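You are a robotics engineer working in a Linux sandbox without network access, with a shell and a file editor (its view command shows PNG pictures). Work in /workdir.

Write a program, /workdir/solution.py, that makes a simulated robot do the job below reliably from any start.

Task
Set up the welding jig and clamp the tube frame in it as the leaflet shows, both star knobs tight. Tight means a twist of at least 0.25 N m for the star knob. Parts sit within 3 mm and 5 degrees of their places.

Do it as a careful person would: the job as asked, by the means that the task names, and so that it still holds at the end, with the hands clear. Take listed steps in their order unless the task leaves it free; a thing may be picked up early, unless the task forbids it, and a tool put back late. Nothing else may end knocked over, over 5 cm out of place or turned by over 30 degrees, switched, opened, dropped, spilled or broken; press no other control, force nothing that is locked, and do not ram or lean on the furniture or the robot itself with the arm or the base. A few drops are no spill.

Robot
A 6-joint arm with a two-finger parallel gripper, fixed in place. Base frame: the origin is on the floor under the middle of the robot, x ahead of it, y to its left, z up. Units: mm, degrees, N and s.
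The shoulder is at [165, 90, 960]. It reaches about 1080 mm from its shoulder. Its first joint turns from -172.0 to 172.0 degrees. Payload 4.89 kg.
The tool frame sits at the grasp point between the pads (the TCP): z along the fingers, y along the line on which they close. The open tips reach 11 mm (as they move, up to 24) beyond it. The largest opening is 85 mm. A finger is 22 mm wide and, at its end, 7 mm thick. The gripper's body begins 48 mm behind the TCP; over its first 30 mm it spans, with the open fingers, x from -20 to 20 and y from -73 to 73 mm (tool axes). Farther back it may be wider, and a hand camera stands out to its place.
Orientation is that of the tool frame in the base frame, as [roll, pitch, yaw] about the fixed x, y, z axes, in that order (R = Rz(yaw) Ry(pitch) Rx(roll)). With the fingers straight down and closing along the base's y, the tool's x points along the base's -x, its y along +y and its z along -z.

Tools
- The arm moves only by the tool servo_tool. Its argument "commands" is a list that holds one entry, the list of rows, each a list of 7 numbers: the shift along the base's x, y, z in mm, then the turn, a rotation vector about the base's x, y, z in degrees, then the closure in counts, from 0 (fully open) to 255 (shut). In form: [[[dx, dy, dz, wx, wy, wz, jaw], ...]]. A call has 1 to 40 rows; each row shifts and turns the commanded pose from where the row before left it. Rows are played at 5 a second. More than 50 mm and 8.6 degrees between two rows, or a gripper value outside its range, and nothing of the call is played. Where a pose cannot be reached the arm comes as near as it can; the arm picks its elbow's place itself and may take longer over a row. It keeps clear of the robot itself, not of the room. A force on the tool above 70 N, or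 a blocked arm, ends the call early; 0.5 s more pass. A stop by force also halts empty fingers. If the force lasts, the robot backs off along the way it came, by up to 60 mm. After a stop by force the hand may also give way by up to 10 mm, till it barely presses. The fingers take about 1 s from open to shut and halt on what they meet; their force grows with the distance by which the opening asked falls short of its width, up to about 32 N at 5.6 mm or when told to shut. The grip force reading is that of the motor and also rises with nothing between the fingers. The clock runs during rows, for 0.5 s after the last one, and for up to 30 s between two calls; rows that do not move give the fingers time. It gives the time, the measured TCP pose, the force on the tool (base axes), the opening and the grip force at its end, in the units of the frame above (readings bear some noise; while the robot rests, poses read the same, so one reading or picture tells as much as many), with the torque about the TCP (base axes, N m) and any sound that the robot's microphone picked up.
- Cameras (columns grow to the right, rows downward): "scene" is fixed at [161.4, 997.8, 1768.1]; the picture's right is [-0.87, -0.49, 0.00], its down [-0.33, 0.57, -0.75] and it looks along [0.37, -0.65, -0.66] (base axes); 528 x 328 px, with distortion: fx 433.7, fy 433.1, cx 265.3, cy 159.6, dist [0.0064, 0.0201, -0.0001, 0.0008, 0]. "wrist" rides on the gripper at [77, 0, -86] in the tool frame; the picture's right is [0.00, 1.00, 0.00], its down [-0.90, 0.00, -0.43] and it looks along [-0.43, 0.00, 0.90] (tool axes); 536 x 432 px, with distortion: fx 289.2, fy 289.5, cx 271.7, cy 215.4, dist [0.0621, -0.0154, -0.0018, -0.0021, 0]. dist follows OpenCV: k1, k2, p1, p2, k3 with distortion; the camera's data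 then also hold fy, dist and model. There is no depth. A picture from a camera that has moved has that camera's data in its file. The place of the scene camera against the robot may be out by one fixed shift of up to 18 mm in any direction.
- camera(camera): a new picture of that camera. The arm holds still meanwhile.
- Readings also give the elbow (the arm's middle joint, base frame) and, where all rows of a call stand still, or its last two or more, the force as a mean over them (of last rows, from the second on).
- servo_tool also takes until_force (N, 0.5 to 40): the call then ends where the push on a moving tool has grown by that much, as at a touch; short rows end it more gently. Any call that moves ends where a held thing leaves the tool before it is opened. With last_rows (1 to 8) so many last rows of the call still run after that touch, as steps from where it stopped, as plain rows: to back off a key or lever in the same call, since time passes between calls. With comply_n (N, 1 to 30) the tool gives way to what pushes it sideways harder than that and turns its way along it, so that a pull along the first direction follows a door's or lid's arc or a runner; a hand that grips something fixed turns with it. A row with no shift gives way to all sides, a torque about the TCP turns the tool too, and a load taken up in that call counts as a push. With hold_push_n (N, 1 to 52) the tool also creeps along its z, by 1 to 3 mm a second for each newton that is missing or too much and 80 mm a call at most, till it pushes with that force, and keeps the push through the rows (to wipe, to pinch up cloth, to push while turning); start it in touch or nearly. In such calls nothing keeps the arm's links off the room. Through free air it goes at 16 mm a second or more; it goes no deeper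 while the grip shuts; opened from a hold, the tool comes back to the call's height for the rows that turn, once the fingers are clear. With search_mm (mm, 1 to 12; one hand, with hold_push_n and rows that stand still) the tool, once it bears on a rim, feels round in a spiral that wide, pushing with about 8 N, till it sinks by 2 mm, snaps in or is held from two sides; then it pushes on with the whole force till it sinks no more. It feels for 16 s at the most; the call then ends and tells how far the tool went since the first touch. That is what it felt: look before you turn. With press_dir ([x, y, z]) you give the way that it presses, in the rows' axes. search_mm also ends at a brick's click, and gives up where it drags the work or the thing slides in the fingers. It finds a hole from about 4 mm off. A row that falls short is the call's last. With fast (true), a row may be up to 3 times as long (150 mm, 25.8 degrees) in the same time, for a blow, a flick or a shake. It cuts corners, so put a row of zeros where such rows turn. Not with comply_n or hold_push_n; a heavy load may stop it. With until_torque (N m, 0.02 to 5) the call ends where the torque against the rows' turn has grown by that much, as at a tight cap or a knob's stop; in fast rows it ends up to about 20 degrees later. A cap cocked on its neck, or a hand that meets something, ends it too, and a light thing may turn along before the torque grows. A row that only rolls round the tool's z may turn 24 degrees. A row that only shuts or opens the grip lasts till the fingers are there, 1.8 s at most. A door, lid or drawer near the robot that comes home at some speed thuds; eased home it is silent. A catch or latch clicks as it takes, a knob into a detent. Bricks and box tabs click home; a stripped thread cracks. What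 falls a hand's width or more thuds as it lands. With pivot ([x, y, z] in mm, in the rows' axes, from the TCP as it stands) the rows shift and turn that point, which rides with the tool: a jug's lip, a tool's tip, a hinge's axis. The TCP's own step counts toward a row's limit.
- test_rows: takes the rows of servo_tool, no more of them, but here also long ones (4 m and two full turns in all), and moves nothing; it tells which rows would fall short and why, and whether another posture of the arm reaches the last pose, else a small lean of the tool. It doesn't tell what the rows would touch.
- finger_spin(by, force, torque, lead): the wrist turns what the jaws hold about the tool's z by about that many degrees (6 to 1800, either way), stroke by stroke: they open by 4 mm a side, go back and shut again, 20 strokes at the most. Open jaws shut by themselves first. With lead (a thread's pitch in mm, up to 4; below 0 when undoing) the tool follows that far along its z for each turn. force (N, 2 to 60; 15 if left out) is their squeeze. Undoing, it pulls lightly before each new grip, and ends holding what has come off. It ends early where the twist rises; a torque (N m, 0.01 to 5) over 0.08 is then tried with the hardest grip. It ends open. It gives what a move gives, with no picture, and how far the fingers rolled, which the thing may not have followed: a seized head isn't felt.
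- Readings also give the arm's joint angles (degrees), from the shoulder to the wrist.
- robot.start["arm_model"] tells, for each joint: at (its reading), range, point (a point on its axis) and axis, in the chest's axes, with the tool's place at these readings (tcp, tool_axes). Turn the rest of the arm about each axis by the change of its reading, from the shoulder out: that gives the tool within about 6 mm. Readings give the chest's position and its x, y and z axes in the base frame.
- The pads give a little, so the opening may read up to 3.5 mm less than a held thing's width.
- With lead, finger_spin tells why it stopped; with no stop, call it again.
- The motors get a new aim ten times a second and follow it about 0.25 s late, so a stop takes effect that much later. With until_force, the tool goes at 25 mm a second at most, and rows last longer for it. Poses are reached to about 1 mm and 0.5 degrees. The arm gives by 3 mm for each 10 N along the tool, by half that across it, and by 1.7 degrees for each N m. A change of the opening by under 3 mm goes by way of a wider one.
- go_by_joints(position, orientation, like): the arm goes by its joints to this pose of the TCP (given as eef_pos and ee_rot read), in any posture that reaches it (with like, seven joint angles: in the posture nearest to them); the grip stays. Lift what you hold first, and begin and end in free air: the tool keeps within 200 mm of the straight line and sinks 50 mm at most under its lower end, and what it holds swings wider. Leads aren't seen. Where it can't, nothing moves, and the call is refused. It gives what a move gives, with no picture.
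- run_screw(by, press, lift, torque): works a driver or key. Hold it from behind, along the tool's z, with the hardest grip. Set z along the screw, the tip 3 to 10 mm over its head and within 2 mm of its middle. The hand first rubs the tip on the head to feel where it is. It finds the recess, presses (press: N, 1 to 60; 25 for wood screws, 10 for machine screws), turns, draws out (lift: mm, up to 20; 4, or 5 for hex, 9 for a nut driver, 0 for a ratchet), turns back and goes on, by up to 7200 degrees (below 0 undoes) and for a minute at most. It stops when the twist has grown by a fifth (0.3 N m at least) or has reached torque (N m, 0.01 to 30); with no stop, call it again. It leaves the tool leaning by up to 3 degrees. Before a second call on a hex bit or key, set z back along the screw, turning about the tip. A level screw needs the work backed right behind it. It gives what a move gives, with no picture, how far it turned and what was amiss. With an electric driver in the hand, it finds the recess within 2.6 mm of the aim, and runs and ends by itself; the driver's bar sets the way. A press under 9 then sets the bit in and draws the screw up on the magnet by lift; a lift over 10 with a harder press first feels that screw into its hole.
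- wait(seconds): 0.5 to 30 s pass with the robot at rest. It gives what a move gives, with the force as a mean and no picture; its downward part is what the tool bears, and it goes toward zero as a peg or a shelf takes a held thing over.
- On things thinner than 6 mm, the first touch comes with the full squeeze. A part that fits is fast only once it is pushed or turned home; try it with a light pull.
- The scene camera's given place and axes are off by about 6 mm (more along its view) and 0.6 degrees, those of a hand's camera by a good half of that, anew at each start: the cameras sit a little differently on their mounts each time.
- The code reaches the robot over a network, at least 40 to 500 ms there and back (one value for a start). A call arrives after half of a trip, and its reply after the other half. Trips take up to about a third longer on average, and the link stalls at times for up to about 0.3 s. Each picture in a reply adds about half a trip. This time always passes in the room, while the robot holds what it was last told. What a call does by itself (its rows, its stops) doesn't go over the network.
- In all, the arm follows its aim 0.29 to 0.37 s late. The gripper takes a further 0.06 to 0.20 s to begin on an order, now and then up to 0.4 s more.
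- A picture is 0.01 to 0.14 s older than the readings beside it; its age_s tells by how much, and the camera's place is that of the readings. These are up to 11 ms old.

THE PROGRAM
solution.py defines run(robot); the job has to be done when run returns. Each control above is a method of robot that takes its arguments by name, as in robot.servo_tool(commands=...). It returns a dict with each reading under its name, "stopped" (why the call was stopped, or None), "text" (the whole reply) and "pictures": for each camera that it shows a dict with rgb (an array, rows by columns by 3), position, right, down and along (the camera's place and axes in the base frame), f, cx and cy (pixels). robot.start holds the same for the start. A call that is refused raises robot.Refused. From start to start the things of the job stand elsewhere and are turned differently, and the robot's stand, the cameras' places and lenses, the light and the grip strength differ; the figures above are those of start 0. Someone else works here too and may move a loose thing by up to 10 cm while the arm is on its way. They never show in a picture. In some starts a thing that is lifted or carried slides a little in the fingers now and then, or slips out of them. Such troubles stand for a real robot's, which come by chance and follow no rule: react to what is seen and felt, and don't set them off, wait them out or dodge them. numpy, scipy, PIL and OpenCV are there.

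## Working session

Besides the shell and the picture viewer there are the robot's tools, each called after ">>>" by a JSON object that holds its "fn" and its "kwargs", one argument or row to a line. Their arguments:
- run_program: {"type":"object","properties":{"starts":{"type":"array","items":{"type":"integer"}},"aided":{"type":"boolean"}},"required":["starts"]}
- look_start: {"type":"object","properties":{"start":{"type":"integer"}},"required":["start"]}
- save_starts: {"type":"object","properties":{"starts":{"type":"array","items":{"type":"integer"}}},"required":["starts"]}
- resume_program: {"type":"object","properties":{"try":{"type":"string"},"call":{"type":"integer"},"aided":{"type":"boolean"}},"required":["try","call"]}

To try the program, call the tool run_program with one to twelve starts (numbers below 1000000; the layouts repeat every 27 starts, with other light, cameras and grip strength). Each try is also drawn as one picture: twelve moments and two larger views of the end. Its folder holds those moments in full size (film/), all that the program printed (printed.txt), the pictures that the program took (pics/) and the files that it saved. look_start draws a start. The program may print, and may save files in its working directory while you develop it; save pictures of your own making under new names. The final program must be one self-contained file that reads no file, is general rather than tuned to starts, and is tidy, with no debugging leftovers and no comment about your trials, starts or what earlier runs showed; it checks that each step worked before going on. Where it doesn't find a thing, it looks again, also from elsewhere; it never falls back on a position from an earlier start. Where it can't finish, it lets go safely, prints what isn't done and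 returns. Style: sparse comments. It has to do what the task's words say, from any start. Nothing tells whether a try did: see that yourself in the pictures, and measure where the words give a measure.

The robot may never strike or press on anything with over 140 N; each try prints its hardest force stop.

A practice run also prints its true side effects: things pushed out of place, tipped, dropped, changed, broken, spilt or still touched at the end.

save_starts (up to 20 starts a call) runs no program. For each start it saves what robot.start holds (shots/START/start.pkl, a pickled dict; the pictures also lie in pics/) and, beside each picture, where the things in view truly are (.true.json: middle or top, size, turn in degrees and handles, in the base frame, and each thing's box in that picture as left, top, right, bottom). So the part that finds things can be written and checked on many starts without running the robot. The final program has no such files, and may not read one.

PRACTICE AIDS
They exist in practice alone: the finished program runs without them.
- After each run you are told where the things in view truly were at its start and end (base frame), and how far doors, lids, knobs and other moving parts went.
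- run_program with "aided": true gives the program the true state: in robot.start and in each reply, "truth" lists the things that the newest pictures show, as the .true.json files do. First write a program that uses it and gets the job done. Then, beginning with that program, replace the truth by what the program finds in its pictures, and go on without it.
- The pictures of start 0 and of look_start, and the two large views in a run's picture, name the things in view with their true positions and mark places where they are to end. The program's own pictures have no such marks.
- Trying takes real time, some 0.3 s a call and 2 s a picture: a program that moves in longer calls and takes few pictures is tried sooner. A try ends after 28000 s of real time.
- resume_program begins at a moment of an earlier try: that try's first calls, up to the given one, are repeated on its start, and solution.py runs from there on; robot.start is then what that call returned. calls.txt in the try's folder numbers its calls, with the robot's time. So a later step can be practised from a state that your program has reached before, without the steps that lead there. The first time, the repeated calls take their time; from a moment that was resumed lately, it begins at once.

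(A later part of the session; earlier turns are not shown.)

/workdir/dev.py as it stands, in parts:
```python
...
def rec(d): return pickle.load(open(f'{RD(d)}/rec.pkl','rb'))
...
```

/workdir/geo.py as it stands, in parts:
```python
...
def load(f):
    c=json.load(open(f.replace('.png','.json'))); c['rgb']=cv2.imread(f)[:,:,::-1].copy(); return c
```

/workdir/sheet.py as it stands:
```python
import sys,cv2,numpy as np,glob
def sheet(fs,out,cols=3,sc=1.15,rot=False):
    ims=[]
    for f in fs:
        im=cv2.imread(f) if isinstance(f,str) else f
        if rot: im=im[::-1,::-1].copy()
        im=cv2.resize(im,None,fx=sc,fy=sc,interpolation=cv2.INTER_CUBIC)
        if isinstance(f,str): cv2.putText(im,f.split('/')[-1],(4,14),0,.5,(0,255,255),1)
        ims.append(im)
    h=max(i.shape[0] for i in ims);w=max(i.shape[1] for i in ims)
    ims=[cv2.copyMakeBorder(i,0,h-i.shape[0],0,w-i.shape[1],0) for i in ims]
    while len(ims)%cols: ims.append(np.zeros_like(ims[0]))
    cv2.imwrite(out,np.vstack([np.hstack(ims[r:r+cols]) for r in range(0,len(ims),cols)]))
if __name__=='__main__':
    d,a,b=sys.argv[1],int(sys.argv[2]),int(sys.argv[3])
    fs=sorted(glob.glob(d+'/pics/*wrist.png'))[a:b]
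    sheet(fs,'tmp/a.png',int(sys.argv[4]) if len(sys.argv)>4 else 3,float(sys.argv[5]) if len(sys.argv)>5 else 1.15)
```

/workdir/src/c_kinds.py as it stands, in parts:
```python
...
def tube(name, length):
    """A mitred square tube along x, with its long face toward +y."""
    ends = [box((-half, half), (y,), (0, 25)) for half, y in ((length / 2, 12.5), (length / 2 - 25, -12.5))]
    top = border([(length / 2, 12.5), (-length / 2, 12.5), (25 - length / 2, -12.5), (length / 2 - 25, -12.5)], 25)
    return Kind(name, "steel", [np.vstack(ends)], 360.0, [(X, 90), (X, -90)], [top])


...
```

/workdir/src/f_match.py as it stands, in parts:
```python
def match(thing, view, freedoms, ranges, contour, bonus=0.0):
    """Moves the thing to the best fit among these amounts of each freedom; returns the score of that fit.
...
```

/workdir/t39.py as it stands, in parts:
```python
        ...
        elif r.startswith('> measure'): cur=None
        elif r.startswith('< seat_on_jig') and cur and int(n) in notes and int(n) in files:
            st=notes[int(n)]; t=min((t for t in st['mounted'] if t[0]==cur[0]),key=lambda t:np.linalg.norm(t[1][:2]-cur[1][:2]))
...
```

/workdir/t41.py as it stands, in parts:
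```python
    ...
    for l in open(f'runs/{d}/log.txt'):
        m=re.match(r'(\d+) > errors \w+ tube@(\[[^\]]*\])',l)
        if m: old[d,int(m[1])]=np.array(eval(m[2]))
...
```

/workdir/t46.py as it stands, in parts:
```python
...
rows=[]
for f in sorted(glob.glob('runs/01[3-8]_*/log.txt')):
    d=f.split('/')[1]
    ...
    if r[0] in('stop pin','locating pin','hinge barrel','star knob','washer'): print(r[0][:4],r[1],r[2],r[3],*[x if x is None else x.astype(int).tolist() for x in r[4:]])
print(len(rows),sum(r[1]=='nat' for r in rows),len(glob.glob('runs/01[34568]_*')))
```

```bash
cd /workdir && cat > t51.py <<'EOF'
from dev import *
import glob,os,re
rows=[]
for f in sorted(glob.glob('runs/01[3-9]*/rec.pkl')):
    d=f.split('/')[1]
    R=rec(d); n0=min(R['states']) if R['states'] else 999
    J=[(r['joint angles'][1],i,r['joint angles'][0],r['elbow']) for i,(n,k,r) in enumerate(R['calls'],1) if 'joint angles' in r]
    a=min([j for j in J if 20<j[1]<=n0],default=None); b=min([j for j in J if j[1]>n0],default=None)
    if a and b: rows.append((min(a[0],b[0]),d,a,b,len(R['calls'])))
for r in sorted(rows)[:16]: print(r[1:])
import pickle
for s in range(0,40,3):
    st=pickle.load(open(f'shots/{s}/start.pkl','rb')); print(s,st['pictures']['scene']['position'],st['chest position'],st['arm_model']['point'][0])
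EOF
timeout 500 python t51.py | cut -c1-250; sed -i 's/01\[3-8\]_/01[3-9]_/; s/01\[34568\]/01[345689]/' t46.py; timeout 300 python t46.py
```

```text
('016_start26', (-11.7, 29, -4.1, [-25.2, 10.8, 1375.7]), (-16.7, 752, -5.3, [-61.6, 17.6, 1366.0]), 752)
('019_start107', (-12.1, 32, -4.7, [-29.6, 14.0, 1373.4]), (-16.6, 572, -5.3, [-62.6, 20.1, 1367.4]), 572)
('013_start22', (-10.9, 31, 32.7, [-10.0, -36.9, 1376.0]), (-15.5, 601, 31.2, [-41.6, -54.6, 1369.0]), 601)
('015_start28', (-11.9, 43, -12.3, [-23.1, 28.1, 1376.5]), (-11.1, 687, -47.1, [8.2, 64.0, 1376.9]), 687)
('019_start102', (-11.9, 31, -41.9, [-0.8, 63.0, 1372.1]), (-1.5, 670, -35.8, [55.9, 11.6, 1385.6]), 671)
('019_start109', (-7.3, 31, -12.6, [9.0, 20.6, 1382.5]), (-11.0, 600, -47.1, [8.1, 67.6, 1374.1]), 600)
('016_start34', (-3.7, 31, 27.6, [32.8, -4.8, 1384.5]), (-9.4, 486, 11.7, [-9.7, -3.7, 1379.3]), 714)
('018_start7', (-3.4, 31, 27.3, [32.5, -4.8, 1383.4]), (-8.4, 766, 26.4, [2.4, -21.1, 1379.8]), 766)
('013_start7', (-3.6, 33, 27.4, [32.3, -4.6, 1384.2]), (-8.1, 583, 26.2, [3.3, -20.5, 1382.8]), 583)
('014_start21', (0.3, 31, -64.4, [65.4, 1.1, 1385.3]), (-5.4, 786, -48.3, [38.3, 34.8, 1382.8]), 960)
('018_start6', (0.5, 37, -64.8, [68.2, -0.2, 1384.8]), (-4.7, 364, -78.2, [57.5, 34.7, 1382.7]), 702)
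('016_start33', (0.4, 37, -64.4, [69.8, 0.1, 1384.5]), (-4.4, 389, -78.9, [59.9, 31.0, 1382.4]), 705)
('014_start6', (0.5, 36, -64.7, [69.2, -0.8, 1384.7]), (-4.1, 420, -78.5, [61.5, 30.0, 1387.1]), 751)
('014_start18', (0.7, 29, -15.3, [65.5, 4.4, 1385.6]), (-4.0, 209, -16.7, [31.6, 15.1, 1382.8]), 210)
('014_start15', (6.3, 31, 46.7, [86.4, 39.5, 1380.2]), (-1.0, 1332, 34.0, [50.9, 3.0, 1384.5]), 1487)
('013_start4', (5.4, 32, -19.0, [102.6, -5.0, 1386.0]), (2.0, 582, 7.7, [71.5, 10.0, 1385.3]), 582)
0 [ 161.4  997.8 1768.1] [0.0, 0.1, 959.9] [60.0, 0.0, 0.0]
3 [ 351.9 -632.  1742.3] [-0.0, 0.0, 960.0] [60.0, 0.0, 0.0]
6 [-266.1 -499.7 1459.7] [0.0, 0.2, 960.0] [60.0, 0.0, 0.0]
9 [ 415.1 -813.5 1677.9] [-0.0, -0.2, 960.0] [60.0, 0.0, 0.0]
12 [ 231.8 -643.3 1981.3] [0.1, 0.0, 960.1] [60.0, 0.0, 0.0]
15 [-740.5  554.1 1866.5] [0.0, -0.0, 960.0] [60.0, 0.0, 0.0]
18 [-314.4 -726.4 1590.9] [0.1, 0.0, 960.1] [60.0, 0.0, 0.0]
21 [ 941.2  870.  1764.8] [0.2, -0.0, 960.0] [60.0, 0.0, 0.0]
24 [ 307.5 -701.9 1515.6] [-0.1, -0.1, 960.0] [60.0, 0.0, 0.0]
27 [  69.  -450.6 1596.6] [0.0, -0.1, 959.9] [60.0, 0.0, 0.0]
30 [ 454.4 -681.  1741.1] [0.1, -0.1, 960.1] [60.0, 0.0, 0.0]
33 [-243.8 -484.8 1500.5] [-0.2, 0.0, 960.0] [60.0, 0.0, 0.0]
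36 [  511.2 -1034.5  1441.9] [0.0, 0.0, 959.8] [60.0, 0.0, 0.0]
39 [ 196.2 -647.6 1969.1] [-0.0, 0.0, 960.0] [60.0, 0.0, 0.0]
hing inj 014_start11 381 [77, -449] [2, 53, 106] [8, -42]
hing inj 014_start11 431 [244, -159] [73, -112, 105] [147, 100]
hing inj 016_start25 360 [-70, -516] [-6, 34, 105] [-11, -58]
hing inj 016_start32 551 [139, 62] [119, 67, 105] [27, -19]
hing inj 016_start35 379 [100, -262] [-2, 96, 105] [36, -43]
hing inj 016_start39 376 [215, -222] [109, -159, 103] [64, -20]
hing inj 018_start10 406 [176, -176] [98, -2, 105] [108, 8]
hing inj 018_start5 405 [139, 62] [-68, 24, 107] [61, 2]
hing inj 018_start8 442 [-94, -204] [30, -84, 105] [17, 52]
hing nat 015_start37 487 [191, -257] [184, -251, 92] [13, 2]
hing nat 016_start25 401 [-92, -187] [-77, -176, 104] [-120, -20]
hing nat 018_start10 474 [-50, 268] [-31, 103, 105] [-9, 184]
hing nat 018_start10 510 [-40, 287] [-55, 285, 101] [-36, -21]
hing nat 018_start4 374 [160, -500] [157, -497, 94] [-8, -22]
hing nat 019_start102 404 [53, -232] [47, -209, 105] [12, 12]
loca inj 014_start6 323 [261, -205] [24, 65, 143] [-53, -38]
loca inj 014_start6 410 [-122, 259] [-68, 183, 143] [15, 18]
loca inj 016_start23 388 [-157, -168] [-20, 62, 142] [44, -58]
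loca inj 016_start26 342 [135, -329] [0, 96, 143] [36, -59]
loca inj 016_start26 437 [-50, 260] [-13, -16, 143] [-6, 50]
loca inj 016_start33 364 [261, -205] [206, -144, 144] [35, -35]
loca inj 016_start38 354 [115, -526] [13, -149, 142] [51, -91]
loca inj 018_start0 487 [192, -352] [0, 100, 122] [-93, -285]
loca inj 018_start7 382 [241, -379] [69, -62, 144] [111, 23]
loca inj 018_start9 320 [168, -198] [31, 97, 144] [-16, -73]
loca nat 013_start5 438 [-89, 260] [-3, -83, 144] [-93, 418]
loca nat 014_start20 402 [37, -301] [5, 98, 91] [-100, 306]
loca nat 014_start20 451 [-178, -482] [-178, -476, 138] [-3, -8]
loca nat 014_start6 380 [-121, 260] [-125, 258, 128] [3, 1]
loca nat 016_start34 432 [241, -379] [236, -375, 135] [6, -2]
loca nat 018_start0 341 [-157, -140] [-153, -128, 145] [38, 29]
loca nat 019_start104 330 [-157, -168] [-123, -115, 143] [-36, -51]
loca nat 019_start104 362 [-159, -167] [-97, -68, 144] [-18, -30]
star inj 014_start13 688 [178, 148] [65, 86, 109] None
star inj 016_start23 620 [171, 146] [51, 79, 108] [-25, 4]
star inj 016_start25 567 [171, 140] [2, 49, 112] [45, 42]
star inj 016_start31 672 [-133, 273] [-115, 242, 107] [44, 96]
star inj 016_start31 707 [30, -401] [22, -303, 109] [25, -114]
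star inj 016_start36 572 [81, 502] [2, 52, 109] [25, 33]
star inj 016_start39 594 [-30, 280] [-27, 241, 124] [-81, 42]
star inj 018_start10 661 [-86, 521] [-101, 0, 109] [-10, -203]
star inj 018_start3 542 [112, 508] [-1, 51, 138] [-29, 229]
star inj 018_start4 602 [-30, 280] [-34, 80, 126] [65, -380]
star inj 018_start9 664 [-30, 279] [2, 9, 123] [-21, 13]
stop inj 014_start16 82 [122, -243] [123, -241, 120] [7, 31]
stop inj 014_start16 123 [55, -506] [51, 130, 123] [-2, -95]
stop inj 014_start16 164 [-169, -362] [-78, -198, 124] [-21, -41]
stop inj 016_start23 49 [166, -189] [103, 82, 122] [101, -189]
stop inj 016_start23 89 [-151, -105] [-17, -103, 123] [-53, 1]
stop inj 016_start32 73 [-182, 17] [82, 95, 122] [-8, -19]
stop inj 016_start36 78 [1, -245] [31, -8, 123] [-6, -44]
stop inj 016_start36 117 [-178, -233] [-49, -150, 122] [4, -58]
stop inj 018_start0 58 [176, -174] [100, 100, 101] None
stop inj 018_start8 115 [-38, -471] [16, 19, 122] [0, -1]
stop nat 013_start5 124 [-94, -524] [-93, -464, 124] [-35, -83]
stop nat 013_start9 134 [75, -458] [70, -451, 117] [2, -7]
stop nat 014_start13 50 [206, -204] [182, -140, 123] [44, -28]
stop nat 014_start16 49 [178, -89] [177, -84, 121] [0, -8]
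stop nat 019_start102 66 [-152, 18] [66, 91, 125] [-52, 12]
stop nat 019_start104 46 [166, -189] [166, -189, 114] [0, -1]
stop nat 019_start105 147 [191, -340] [167, -321, 124] [15, -63]
stop nat 019_start106 132 [208, -420] [102, -315, 125] [32, -98]
stop nat 019_start110 67 [125, -207] [125, -206, 111] [-2, -1]
wash inj 014_start21 414 [171, -148] [49, -7, 102] [2, 514]
wash inj 016_start24 504 [98, -312] [71, -219, 101] [27, -54]
wash inj 016_start26 579 [211, -270] [22, 17, 102] [23, -37]
wash inj 016_start33 511 [43, -394] [2, 9, 102] [-19, 21]
wash inj 016_start38 568 [106, -364] [-2, -50, 104] [34, -17]
wash inj 018_start11 626 [106, -363] [-1, -81, 101] [-49, 362]
wash inj 018_start2 562 [166, -271] [30, -66, 102] [0, -12]
wash inj 018_start3 459 [-63, -463] [-1, 51, 133] None
wash inj 018_start7 594 [161, -389] [-30, 20, 103] [0, 0]
wash inj 018_start9 507 [-163, -289] [36, 51, 102] [4, -1]
wash nat 014_start6 622 [43, -394] [16, -123, 101] [-37, -97]
wash nat 018_start4 481 [218, -288] [193, -248, 102] [19, -59]
wash nat 019_start106 501 [65, -451] [38, -323, 100] [9, -74]
116 42 60
```

```bash
cd /workdir && ls runs/019_start107 runs/018_start1 runs/016_start26; grep -E "true_up|seat_on_jig|< errors|> errors|> nudge|> mount|jig_offset" runs/019_start107/log.txt | awk '$1>=165' | cut -c1-110 | awk '{printf "%s%s", ($1==p? " | " : "\n"), ($1==p? substr($0,length($1)+2) : $0); p=$1}' | sed 's/< jig_offset/jo/; s/< seat_on_jig/q/; s/> errors//; s/< errors/E/' | cut -c1-200 | grep -E "short|mount"
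```

```text
runs/016_start26:
calls.txt
film.png
log.txt
printed.txt
rec.pkl
solution.py

runs/018_start1:
calls.txt
film.png
log.txt
printed.txt
rec.pkl
solution.py

runs/019_start107:
calls.txt
film.png
log.txt
printed.txt
rec.pkl
solution.py
177 jo [0.19, -0.22, 0.0] | q 0.95 |  long tube@[624.1, 99.8, 784.6] | E [0.45, 0.39] | > mount long tube [-75.0, 0.0, 0.0]
215 jo [0.05, 0.14, 0.0] | q 0.95 |  long tube@[474.5, 99.1, 784.6] | E [0.31, 0.24] | > mount short tube [0.0, 125.0, 0.0]
234 > true_up short tube@[537.8, 230.1, 784.6] 1.20
236 jo [-0.02, 0.01, 0.0] | q 0.91 |  short tube@[539.3, 230.0, 784.6] | E [11.46, 8.20] | > nudge short tube@[539.3, 230.0, 784.6]
249 jo [0.12, -0.12, 0.0] | q 0.85 |  short tube@[550.3, 224.8, 784.6] | E [1.00, 0.30] | > mount short tube [-0.0, -125.0, 0.0]
269 > true_up short tube@[561.3, -31.1, 784.6] 1.20
271 jo [-0.35, -0.14, 0.0] | q 0.92 |  short tube@[562.9, -31.6, 784.6] | E [14.57, 8.03] | > nudge short tube@[562.9, -31.6, 784.6]
282 jo [-0.44, -0.21, 0.0] | q 0.89 |  short tube@[550.0, -25.7, 784.6] | E [0.41, 0.30] | > true_up long tube@[624.1, 99.8, 784.6] 1.80
286 jo [0.03, 0.08, 0.0] | q 0.93 |  long tube@[474.4, 99.0, 784.6] | E [0.42, 0.28] | > true_up short tube@[550.3, 224.8, 784.6] 1.80
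288 jo [0.05, -0.09, 0.0] | q 0.88 |  short tube@[553.0, 224.8, 784.6] | E [3.63, 0.22] | > nudge short tube@[553.0, 224.8, 784.6]
303 jo [0.17, -0.22, 0.0] | q 0.85 |  short tube@[546.9, 224.7, 784.6] | E [2.53, 0.19] | > nudge short tube@[546.9, 224.7, 784.6]
316 jo [0.27, -0.08, 0.0] | q 0.84 |  short tube@[548.8, 224.7, 784.6] | E [0.65, 0.12] | > mount locating pin [0.0, 100.0, -20.0]
337 jo [-0.05, 0.02, 0.0] | q 0.78 |  locating pin@[549.4, 199.5, 783.0] | E [0.00, 0.00] | > mount locating pin [0.0, -100.0, -20.0]
359 jo [-0.1, 0.08, 0.0] | q 0.83 |  locating pin@[549.7, -0.5, 783.7] | E [0.00, 0.00] | > mount hinge barrel [0.0, 100.0, 4.0]
377 jo [0.04, 0.04, 0.0] | q 0.79 |  hinge barrel@[549.4, 199.5, 784.5] | E [0.00, 0.00] | > mount hinge barrel [0.0, -100.0, 4.0]
413 jo [-0.17, -0.19, 0.0] | q 0.92 |  long tube@[474.4, 98.9, 784.6] | E [0.53, 0.25] | > true_up short tube@[548.8, 224.7, 784.6] 1.80
415 jo [0.14, -0.1, 0.0] | q 0.84 |  short tube@[545.6, 224.5, 784.6] | E [3.77, 0.15] | > nudge short tube@[545.6, 224.5, 784.6]
417 jo [0.05, -0.16, 0.0] | q 0.83 |  short tube@[546.6, 224.6, 784.6] | E [2.74, 0.03] | > nudge short tube@[546.6, 224.6, 784.6]
419 jo [0.2, -0.22, 0.0] | q 0.83 |  short tube@[546.9, 224.6, 784.6] | E [2.48, 0.01] | > nudge short tube@[546.9, 224.6, 784.6]
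421 jo [-0.13, 0.03, 0.0] | q 0.82 |  short tube@[547.0, 224.5, 784.6] | E [2.39, 0.02] | > true_up short tube@[550.0, -25.7, 784.6] 1.80
423 jo [-0.16, 0.01, 0.0] | q 0.89 |  short tube@[549.9, -25.8, 784.6] | E [0.39, 0.22] | > mount bridge clamp [0.0, 50.0, 25.0]
447 jo [0.12, -0.08, 0.0] | q 0.94 |  bridge clamp@[549.5, 149.5, 802.8] | E [0.00, 0.21] | > mount bridge clamp [0.0, -50.0, 25.0]
467 jo [-0.22, 0.05, 0.0] | q 0.94 |  bridge clamp@[549.6, 49.5, 802.3] | E [0.00, 0.05] | > mount washer [0.0, 50.0, 37.0]
489 jo [0.18, -0.13, 0.0] | q 0.83 |  washer@[549.5, 149.5, 814.1] | E [0.00, 0.00] | > mount washer [0.0, -50.0, 37.0]
510 jo [-0.08, 0.19, 0.0] | q 0.82 |  long tube@[474.7, 98.6, 784.6] | E [0.85, 0.18] | > true_up short tube@[547.0, 224.5, 784.6] 1.80
512 jo [0.12, -0.21, 0.0] | q 0.83 |  short tube@[547.1, 224.6, 784.6] | E [2.24, 0.07] | > nudge short tube@[547.1, 224.6, 784.6]
514 jo [0.1, -0.32, 0.0] | q 0.82 |  short tube@[547.2, 224.7, 784.6] | E [2.18, 0.04] | > nudge short tube@[547.2, 224.7, 784.6]
516 jo [0.07, -0.2, 0.0] | q 0.82 |  short tube@[547.0, 224.6, 784.6] | E [2.35, 0.02] | > true_up short tube@[549.9, -25.8, 784.6] 1.80
518 jo [-0.37, -0.08, 0.0] | q 0.89 |  short tube@[549.9, -25.8, 784.6] | E [0.34, 0.28] | > true_up bridge clamp@[549.5, 149.5, 802.8] 1.80
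522 jo [-0.19, -0.03, 0.0] | q 0.92 |  bridge clamp@[549.6, 49.5, 802.0] | E [0.00, 0.04] | > mount star knob [0.0, 50.0, 47.0]
538 jo [0.07, 0.07, 0.0] | q 0.83 |  star knob@[549.5, 149.5, 830.7] | E [0.00, 0.00] | > mount star knob [0.0, -50.0, 47.0]
559 jo [0.04, 0.32, 0.0] | q 0.81 |  long tube@[474.6, 98.6, 784.6] | E [0.87, 0.23] | > true_up short tube@[547.0, 224.6, 784.6] 1.80
561 jo [0.07, -0.17, 0.0] | q 0.83 |  short tube@[547.2, 224.6, 784.6] | E [2.19, 0.07] | > nudge short tube@[547.2, 224.6, 784.6]
563 jo [0.15, -0.14, 0.0] | q 0.81 |  short tube@[547.0, 224.6, 784.6] | E [2.33, 0.07] | > nudge short tube@[547.0, 224.6, 784.6]
565 jo [0.1, 0.02, 0.0] | q 0.83 |  short tube@[547.2, 224.7, 784.6] | E [2.21, 0.07] | > true_up short tube@[549.9, -25.8, 784.6] 1.80
567 jo [-0.22, -0.19, 0.0] | q 0.89 |  short tube@[549.9, -25.8, 784.6] | E [0.35, 0.29] | > true_up bridge clamp@[549.5, 149.5, 801.5] 1.80
```

```bash
cd /workdir && cat src/f_match.py; sed -n 1,135p src/d_find.py
```

```text
def match(thing, view, freedoms, ranges, contour, bonus=0.0):
    """Moves the thing to the best fit among these amounts of each freedom; returns the score of that fit.

    It stays near where it is unless another pose scores better by the bonus. A tube's top is lighter than what
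    borders it, which tells its end from its neighbour's across the mitre.
    """
    steepest = 0.0 if thing.kind in TUBES else np.inf
    amounts = np.array([np.zeros(len(ranges))] + list(itertools.product(*ranges)))
    scores = edge_scores(view, thing, amounts @ freedoms, contour, steepest)
    fits = []
    for i in np.r_[0, np.argsort(-scores)[:5]]:
        trial = Thing(thing.kind, twisted(thing.pose, thing.centre, amounts[i] @ freedoms))
        align(trial, [view], freedoms, functools.partial(sharp_edges, steepest=steepest), (2.5, 2.0), 0.5, contour)
        trial.quality = edge_scores(view, trial, np.zeros((1, 6)), contour, steepest)[0]
        fits.append((trial.quality + bonus * (i == 0), trial))
    best = max(fits, key=lambda fit: fit[0])[1]
    thing.pose, thing.quality = best.pose, best.quality
    return best.quality


def seat_in_fingers(held, view, slides):
    """The load's pose in the tool's frame, as this picture shows it. With slides, it may have moved between the pads."""
    x, y, z = view.tool.R.T
    freedoms = np.array([np.r_[x, 0, 0, 0], np.r_[z, 0, 0, 0], np.r_[0, 0, 0, y]])
    ranges = np.arange(-10, 10.1, 1.0), np.arange(-3, 20, 1.5), np.arange(-24, 25, 4.0)
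    unmoved, moved = (Thing(held.kind, view.tool @ held.pose) for _ in range(2))
    contour = Thing.rims if held.kind is KNOB else Thing.contours
    score = match(unmoved, view, freedoms[:1], [np.arange(-1.5, 1.6, 0.5)], contour)
    slid = slides and match(moved, view, freedoms, ranges, contour) > max(score + 0.07, 0.7)
    return view.tool.inverse() @ (moved if slid else unmoved).pose


def seat_on_jig(thing, view):
    """Fits a mounted part in the ways in which it can be off its place; returns the score of that fit."""
    along, across, rise, swing = np.r_[thing.pose.R[:, 0], 0, 0, 0], np.r_[thing.pose.R[:, 1], 0, 0, 0], *np.eye(6)[[2, 5]]
    if thing.kind in TUBES:
        freedoms, ranges = [along, across, swing], [np.arange(-20, 21, 2.0), np.arange(-5, 5.1, 1.0), np.arange(-4, 4.1, 1.0)]
    elif thing.kind is CLAMP:
        freedoms, ranges = [rise, swing], [np.arange(-2, 20, 1.0), np.arange(-30, 30.1, 1.0)]
    else:
        freedoms, ranges = [rise], [np.arange(-2, ENTRY[thing.kind], 0.7)]
    return match(thing, view, np.array(freedoms), ranges, Thing.rims, 0.03)

def chroma(rgb):
    smooth = cv2.GaussianBlur(rgb, (0, 0), 0.7) + 4.0
    return np.log(smooth[..., [0, 2]] / smooth[..., 1:2])


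def wood_tone(view, guess=(0.24, -0.33), spread=0.2):
    """The bench top's chroma in this picture."""
    tones, tone = chroma(view.rgb)[view.clear > 0][::5], np.array(guess)
    for width in (spread, 0.08):
        near = np.abs(tones - tone).max(1) < width
        if near.sum() > 1500:
            tone = np.median(tones[near], 0)
    return tone


def stand_out(values, plain):
    """The values less those of the plain pixels round about."""
    values = (values - np.median(values[plain] if plain.any() else values)).astype(np.float32)
    plain = cv2.erode(plain.astype(np.float32), np.ones((5, 5)))
    filled = cv2.blur(values * plain, (61, 61)) / (cv2.blur(plain, (61, 61)) + 1e-3)
    around = cv2.medianBlur(np.clip(np.where(plain > 0, values, filled) * 80 + 128.5, 0, 255).astype(np.uint8), 81)
    return values - (around - 128.0) / 80


def colour_evidence(view, wood):
    """For each colour, a map that is positive where the picture has that colour."""
    red, blue = np.moveaxis(chroma(view.rgb) - wood_tone(view, wood, 0.08), 2, 0)
    grey = (0.36 * blue - 0.24 * red) / 0.18
    gleam = np.minimum((-red - blue - 0.13) / 0.06, (0.14 - np.abs(red + 0.19)) / 0.03)
    maps = {"brass": np.maximum(np.minimum((-blue - 0.25) / 0.15, (0.5 - red) / 0.15), gleam),
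            "red": (red - 0.45) / 0.25,
            "steel": np.minimum.reduce([(grey - 0.3) / 0.2, (1.65 - grey) / 0.2, -gleam]),
            "blue": (grey - 1.6) / 0.3}
    brown = (grey < 0.45) & (maps["brass"] < 0) & (maps["red"] < 0)
    shade = np.log(cv2.GaussianBlur(view.rgb[..., 1], (0, 0), 0.7) + 4.0)
    rusty = stand_out(2.0 * (red + blue) - 0.8 * shade, brown & (view.clear > 0))
    maps["rust"] = np.where(brown | ((rusty > 1.0) & (grey < 0.9) & (red < 0.45)), (rusty - 0.25) / 0.15, -1)
    maps["brown"] = np.minimum(np.where(brown, 1.0, -1.0), (red + 0.06) / 0.04)
    maps["knob"] = np.maximum.reduce([maps["red"], maps["steel"], (rusty - 0.6) / 0.3])
    return {name: values.astype(np.float32) for name, values in maps.items()}


def twisted(pose, about, twist):
    """The pose shifted by twist[:3] and turned about a point by the rotation vector twist[3:] (degrees)."""
    spin = Rotation.from_rotvec(twist[3:], degrees=True).as_matrix()
    return Pose(about + spin @ (pose.p - about) + twist[:3], spin @ pose.R)


def align(thing, views, freedoms, measure, reaches, stiffness=0.05, contour=Thing.outline, swell=False):
    """Moves the thing along these twists till its outline lies on the edges that measure() finds.

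    With swell, the edges may all lie a little outside or inside the outline, as those of colour patches do.
    """
    freedoms, total = np.array(freedoms, float), np.zeros(len(freedoms) + 1)
    springs = np.r_[np.full(len(freedoms), stiffness), 4.0]
    for reach in reaches:
        slopes, offsets, weights = [], [], []
        for view in views:
            points, pixels, normals = contour(thing, view)
            offset, weight = measure(view, points, pixels, normals, reach)
            moves = freedoms[:, None, :3] + np.cross(np.radians(freedoms[:, None, 3:]), points - thing.centre)
            slopes.append(np.sum((view.project(points + 0.1 * moves) - pixels) * normals, 2).T * 10)
            offsets.append(offset)
            weights.append(weight)
        slopes, offsets, weights = np.vstack(slopes), np.concatenate(offsets), np.concatenate(weights)
        slopes, step = np.c_[slopes, np.full(len(slopes), float(swell))], np.zeros(len(total))
        for scale in (reach, reach / 2, reach / 4, reach / 4):
            trust = weights / (1 + ((offsets - slopes @ step) / scale) ** 2)
            step = np.linalg.solve(slopes.T * trust @ slopes + np.diag(springs), slopes.T * trust @ offsets - springs * total)
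        total[:-1] += step[:-1]
        thing.pose = twisted(thing.pose, thing.centre, step[:-1] @ freedoms)


def sharp_edges(view, points, pixels, normals, reach, steepest=np.inf):
    offset, strength = view.edges(pixels, normals, reach, steepest=steepest)
    return offset, np.clip(strength / (0.1 * view.sample(view.rgb, pixels).mean(1) + 2) - 0.3, 0, 1)


def edge_scores(view, thing, twists, contour, steepest=np.inf):
    """For each twist of the thing, how much of its contour then lies on edges of the picture (0 to 1)."""
    points, _, normals = contour(thing, view)
    spins = Rotation.from_rotvec(twists[:, 3:], degrees=True).as_matrix()
    pixels = view.project((points - thing.centre) @ spins.transpose(0, 2, 1) + (thing.centre + twists[:, None, :3]))
    across = sum(view.sample(slope, pixels) * normals[:, i, None] for i, slope in enumerate(view.slopes))
    seen = view.sees(pixels)
    return np.sum(np.tanh(np.linalg.norm(np.minimum(across, steepest), axis=2)) * seen, 1) / (seen.sum(1) + 10)


def resting_freedoms(thing):
    """The ways in which a thing that rests on a level surface can move and look different."""
    round_from_above = not thing.kind.period and abs(thing.pose.R[2, 2]) > 0.98
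    return np.eye(6)[[0, 1] if round_from_above else [0, 1, 5]]


class Finder:
    """Explains the coloured patches in a set of pictures by known shapes."""

    def __init__(self, bench, views, known=()):
        self.bench, self.views = bench, views
        self.maps = {view: bench.evidence(view) for view in views}
        self.known = bench.solids + bench.studs
        for thing in known:
            self.explain(thing)

    def explain(self, thing):
        """Blanks the evidence that a known thing accounts for. Other parts may lie on a long one."""
        self.known.append(thing)
        others = {"brass", "red", "steel"} - {thing.kind.colour} if thing.kind.long else ()
        for view in self.showing(thing):
            maps, covered = self.maps[view], cv2.dilate(view.draw(thing.blocks()), np.ones((5, 5))) > 0
            for colour, values in maps.items():
                if colour not in others:
                    values[covered] = 0
            maps["knob"][covered] = np.maximum(maps["red"][covered], 0)

    def showing(self, thing):
        return [view for view in self.views if view.frames(thing.pose(thing.kind.cloud[::23])).any()]

    def visible(self, view, points):
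        """Which of the points no known thing hides."""
        eye, middle = view.pose.p, points.mean(0)
        aside = np.linalg.norm(np.cross([thing.centre - eye for thing in self.known], unit(middle - eye)), axis=1)
        spread, hidden = np.linalg.norm(points - middle, axis=1).max(), np.zeros(len(points), bool)
        for thing, far in zip(self.known, aside):
            if far < thing.kind.radius + spread:
                hidden |= thing.hides(eye, points)
        return ~hidden

    def edges(self, view, points, pixels, normals, reach):
        offset, strength = view.edges(pixels, normals, reach)
        weight = np.clip(strength / (0.03 * view.sample(view.rgb, pixels).mean(1) + 1.5) - 0.5, 0, 1)
        return offset, weight * self.visible(view, points)

    def crispness(self, thing):
```

```bash
cd /workdir && cat > t52.py <<'EOF'
import glob,re,numpy as np
tot=0
for f in sorted(glob.glob('runs/01[345689]_*/log.txt')):
    L=open(f).read().split('\n'); out=[]
    for i,l in enumerate(L):
        m=re.match(r'(\d+) > true_up (\w+) tube@(\[[^\]]*\]) 1.80',l)
        if m:
            e=next((re.match(r'\d+ > errors \w+ tube@(\[[^\]]*\])',x) for x in L[i:i+16] if '> errors' in x),None)
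            if e:
                tot+=1; d=np.linalg.norm(np.array(eval(m[3]))-eval(e[1]))
                if d>0.9: out.append(f'{m[1]}{m[2][0]}{d:.1f}')
    if out: print(f.split('/')[1],*out)
print(tot)
EOF
python t52.py; sed -n 1,110p src/c_kinds.py; sed -n 135,175p src/c_kinds.py
```

```text
013_start12 337s2.4 354s1.0 449l1.3 478l1.6 612l1.6
013_start4 291l1.2
013_start5 359l2.4
013_start8 379l1.6
014_start11 309l2.1 547s1.4
014_start17 314s1.1 455s0.9
014_start20 375s1.4
014_start6 556s3.1 675l1.8
015_start28 404l0.9 410s0.9
015_start29 435l1.4 596l2.1 602s1.4
016_start24 343l1.8
016_start25 456l1.3
016_start26 325l1.2
016_start31 376s1.9
016_start35 310l0.9 444l20.2
016_start36 551l1.6
018_start10 428s1.2
019_start102 427s1.6 493s1.0
019_start107 286s2.7 399l1.8 413s3.2
019_start109 334l0.9
772

def lathe(*profile):
    """Convex block turned from (radius, height) pairs."""
    return np.vstack([ring(radius, z) for radius, z in profile])


def border(corners, z, spacing=3.0):
    """Points along the closed polygon with these corners."""
    corners = np.c_[corners, np.full(len(corners), z)]
    return np.vstack([np.linspace(a, b, int(np.linalg.norm(b - a) / spacing) + 2)[1:-1]
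                      for a, b in zip(corners, np.roll(corners, -1, 0))])


def skin(blocks, spacing):
    """Points spread over the surface of these convex blocks."""
    points = []
    for block in blocks:
        for a, b, c in block[ConvexHull(block).simplices]:
            n = int(max(np.linalg.norm(b - a), np.linalg.norm(c - a), np.linalg.norm(c - b)) / spacing * 1.5) + 1
            i, j = np.nonzero(np.add.outer(np.arange(n + 1), np.arange(n + 1)) <= n)
            points.append(a + np.outer(i / n, b - a) + np.outer(j / n, c - a))
    points = np.vstack(points)
    return points[np.unique(np.round(points / spacing), axis=0, return_index=True)[1]]


class Kind:
    """A rigid shape made of convex blocks. Its origin is in the middle of its underside, as it is mounted."""

    def __init__(self, name, colour, blocks, period=0.0, tips=(), rims=(), spacing=3.0):
        self.name, self.colour, self.blocks = name, colour, blocks
        self.period, self.rims = period, rims
        self.cloud = skin(blocks, spacing)
        self.corners = np.vstack(blocks)
        self.low, self.high = self.corners.min(0), self.corners.max(0)
        self.height, self.long = self.high[2], self.high[0] > 50
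        self.middle, self.radius = (self.low + self.high) / 2, np.linalg.norm(self.high - self.low) / 2
        shrink = np.maximum(1 - 9 / (self.high - self.low), 0.5)
        self.core = self.middle + (np.random.default_rng(0).permutation(self.cloud)[:80] - self.middle) * shrink
        self.bounds = [block.min(0) for block in blocks], [block.max(0) for block in blocks]
        self.planes = [np.unique(ConvexHull(block).equations.round(6), axis=0) for block in blocks]
        self.rests = [np.eye(3)] + [turn(axis, degrees) for axis, degrees in tips]


def tube(name, length):
    """A mitred square tube along x, with its long face toward +y."""
    ends = [box((-half, half), (y,), (0, 25)) for half, y in ((length / 2, 12.5), (length / 2 - 25, -12.5))]
    top = border([(length / 2, 12.5), (-length / 2, 12.5), (25 - length / 2, -12.5), (length / 2 - 25, -12.5)], 25)
    return Kind(name, "steel", [np.vstack(ends)], 360.0, [(X, 90), (X, -90)], [top])


def star_blocks():
    lobe = np.vstack([lathe((5.0, 13), (5.0, 26)) + [15, 0, 0], box((6,), (-10, 10), (13, 26))])
    return [lathe((11, 0), (11, 13)), lathe((16, 13), (16, 26))] + [lobe @ turn(UP, 60 * i).T for i in range(6)]


X, Y = np.eye(3)[:2]
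SHANK = 20.0
STOP = Kind("stop pin", "brass", [lathe((6.5, 0), (7.75, 2), (7.75, 20)), lathe((12.4, 20), (12.4, 49.5), (10.2, 52))],
            tips=[(Y, 90), (Y, 180)], rims=[ring(10.2, 52, 36)])
LOCATOR = Kind("locating pin", "steel", [lathe((6.5, 0), (7.8, 2), (7.8, 20)), lathe((11, 20), (11, 24)),
                                         lathe((5.7, 24), (5.7, 64), (4.2, 66))],
               tips=[(Y, 97)], rims=[ring(4.2, 66), ring(11, 24, 36)])
BARREL = Kind("hinge barrel", "rust", [lathe((11.5, 0), (11.5, 22))], tips=[(Y, 90)],
              rims=[ring(6.25, 22, 36), ring(11.5, 22, 36)])
WASHER = Kind("washer", "steel", [lathe((12, 0), (12, 10))], tips=[(Y, 90)], rims=[ring(5.6, 10, 36), ring(12, 10, 36)])
KNOB = Kind("star knob", "knob", star_blocks(), 60.0, [(X, 90), (X, 62), (X, 180)], rims=[ring(9, 26.5, 48)])
CLAMP = Kind("bridge clamp", "red", [box((-85, 85), (-12.5, 12.5), (0, 12))], 180.0, [(X, 90)],
             [ring(5.6, 12, 48), border([(85, 12.5), (-85, 12.5), (-85, -12.5), (85, -12.5)], 12)])
LONG_TUBE, SHORT_TUBE = tube("long tube", 274.0), tube("short tube", 174.0)
TUBES = (LONG_TUBE, SHORT_TUBE)
ONE_WAY_UP = (STOP, LOCATOR, KNOB)


def places(names, z):
    return [Pose(hole_at(name) + z * UP) for name in names]


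# The leaflet's steps in their order, with each part's place in the jig's frame.
PLACES = {
    STOP: places(("E2", "E6", "D1", "B7", "A2", "A6"), -SHANK),
    LONG_TUBE: [Pose(75 * level(yaw), turn(UP, yaw - 90)) for yaw in (0, 180)],
    SHORT_TUBE: [Pose(125 * level(yaw), turn(UP, yaw - 90)) for yaw in (90, 270)],
    LOCATOR: places(("C2", "C6"), -SHANK),
    BARREL: places(("C2", "C6"), 4),
    CLAMP: places(STUDS, 25),
    WASHER: places(STUDS, 37),
    KNOB: places(STUDS, 47),
}
KINDS = tuple(PLACES)
# How far above its place each kind first meets what takes it.
ENTRY = {STOP: 20, LOCATOR: 22, BARREL: 42, CLAMP: 30, WASHER: 18, KNOB: 8, LONG_TUBE: 32, SHORT_TUBE: 32}

PLATE = Kind("plate", None, [box((-125, 125), (-175, 175), (-PLATE_HEIGHT, 0)),
                             box((-20, 20), (-200, 200), (-PLATE_HEIGHT, -PLATE_HEIGHT + 10))], spacing=5.0)
BENCH_TOP = Kind("bench top", None, [box(*WORK_AREA, (-PLATE_HEIGHT - 1, -PLATE_HEIGHT))], spacing=100.0)
STUD = Kind("stud", None, [lathe((5, 0), (5, 55))])
RACK = Kind("rack", "blue", [box((-47, 47), (-98, 98), (0, 22))], 180.0, spacing=4.0)
SHEET = box((-3, 3), (-215, 215), (0, 305)) @ turn(Y, 31).T
LEAFLET = Kind("leaflet", None, [SHEET, box((0, 200), (-215, 215), (0, 4))], spacing=10.0)


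@dataclass(eq=False)
class Thing:
    kind: Kind
    pose: Pose
    quality: float = 0.0
    askew: bool = False

    @property
    def centre(self):

    def gap(self, points, most=10.0):
        """About the least distance from these points to the thing, counted up to most."""
        x, y, z = self.pose.R.T @ (points - self.pose.p).T
        for planes, low, high in zip(self.kind.planes, *self.kind.bounds):
            near = np.flatnonzero((z > low[2] - most) & (z < high[2] + most) & (y > low[1] - most) & (y < high[1] + most)
                                  & (x > low[0] - most) & (x < high[0] + most))
            if len(near):
                most = min(most, (planes[:, :3] @ [x[near], y[near], z[near]] + planes[:, 3:]).max(0).min())
        return most

    def hides(self, eye, points):
        """Which of the points lie behind this thing, seen from eye."""
        back = self.pose.inverse()
        eye, points = back(eye), back(points)
        hidden = np.zeros(len(points), bool)
        for planes in self.kind.planes:
            gap = planes[:, :3] @ eye + planes[:, 3] + 0.3
            rate = (points - eye) @ planes[:, :3].T
            meet = -gap / np.where(np.abs(rate) < 1e-9, 1e-9, rate)
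            hidden |= np.where(rate < 0, meet, 0).max(1) < np.minimum(np.where(rate >= 0, meet, 1).min(1), 1)
        return hidden

    def rims(self, view):
        """Points on the edges of the top face, their pixels and the outward normals there."""
        points = [self.pose(rim) for rim in self.kind.rims]
        pixels = [view.project(rim) for rim in points]
        return np.vstack(points), np.vstack(pixels), np.vstack([outward_normals(rim) for rim in pixels])

    def contours(self, view):
        """The silhouette, and the edges of the top face or of its twin underneath if that faces the camera."""
        facing = unit(view.pose.p - self.centre) @ self.pose.R[:, 2]
        if facing < -0.2 and self.kind not in ONE_WAY_UP:
            return Thing(self.kind, self.pose @ Pose(self.kind.height * UP, turn(Y, 180))).contours(view)
        if facing < 0.2 or not self.kind.rims:
            return self.outline(view)
        return tuple(np.vstack(pair) for pair in zip(self.outline(view), self.rims(view)))

    def outline(self, view, spacing=2.5):
        """Points on the thing's silhouette in this view, their pixels and the outward normals there."""
        hulls, points, normals, owner = [], [], [], []
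```

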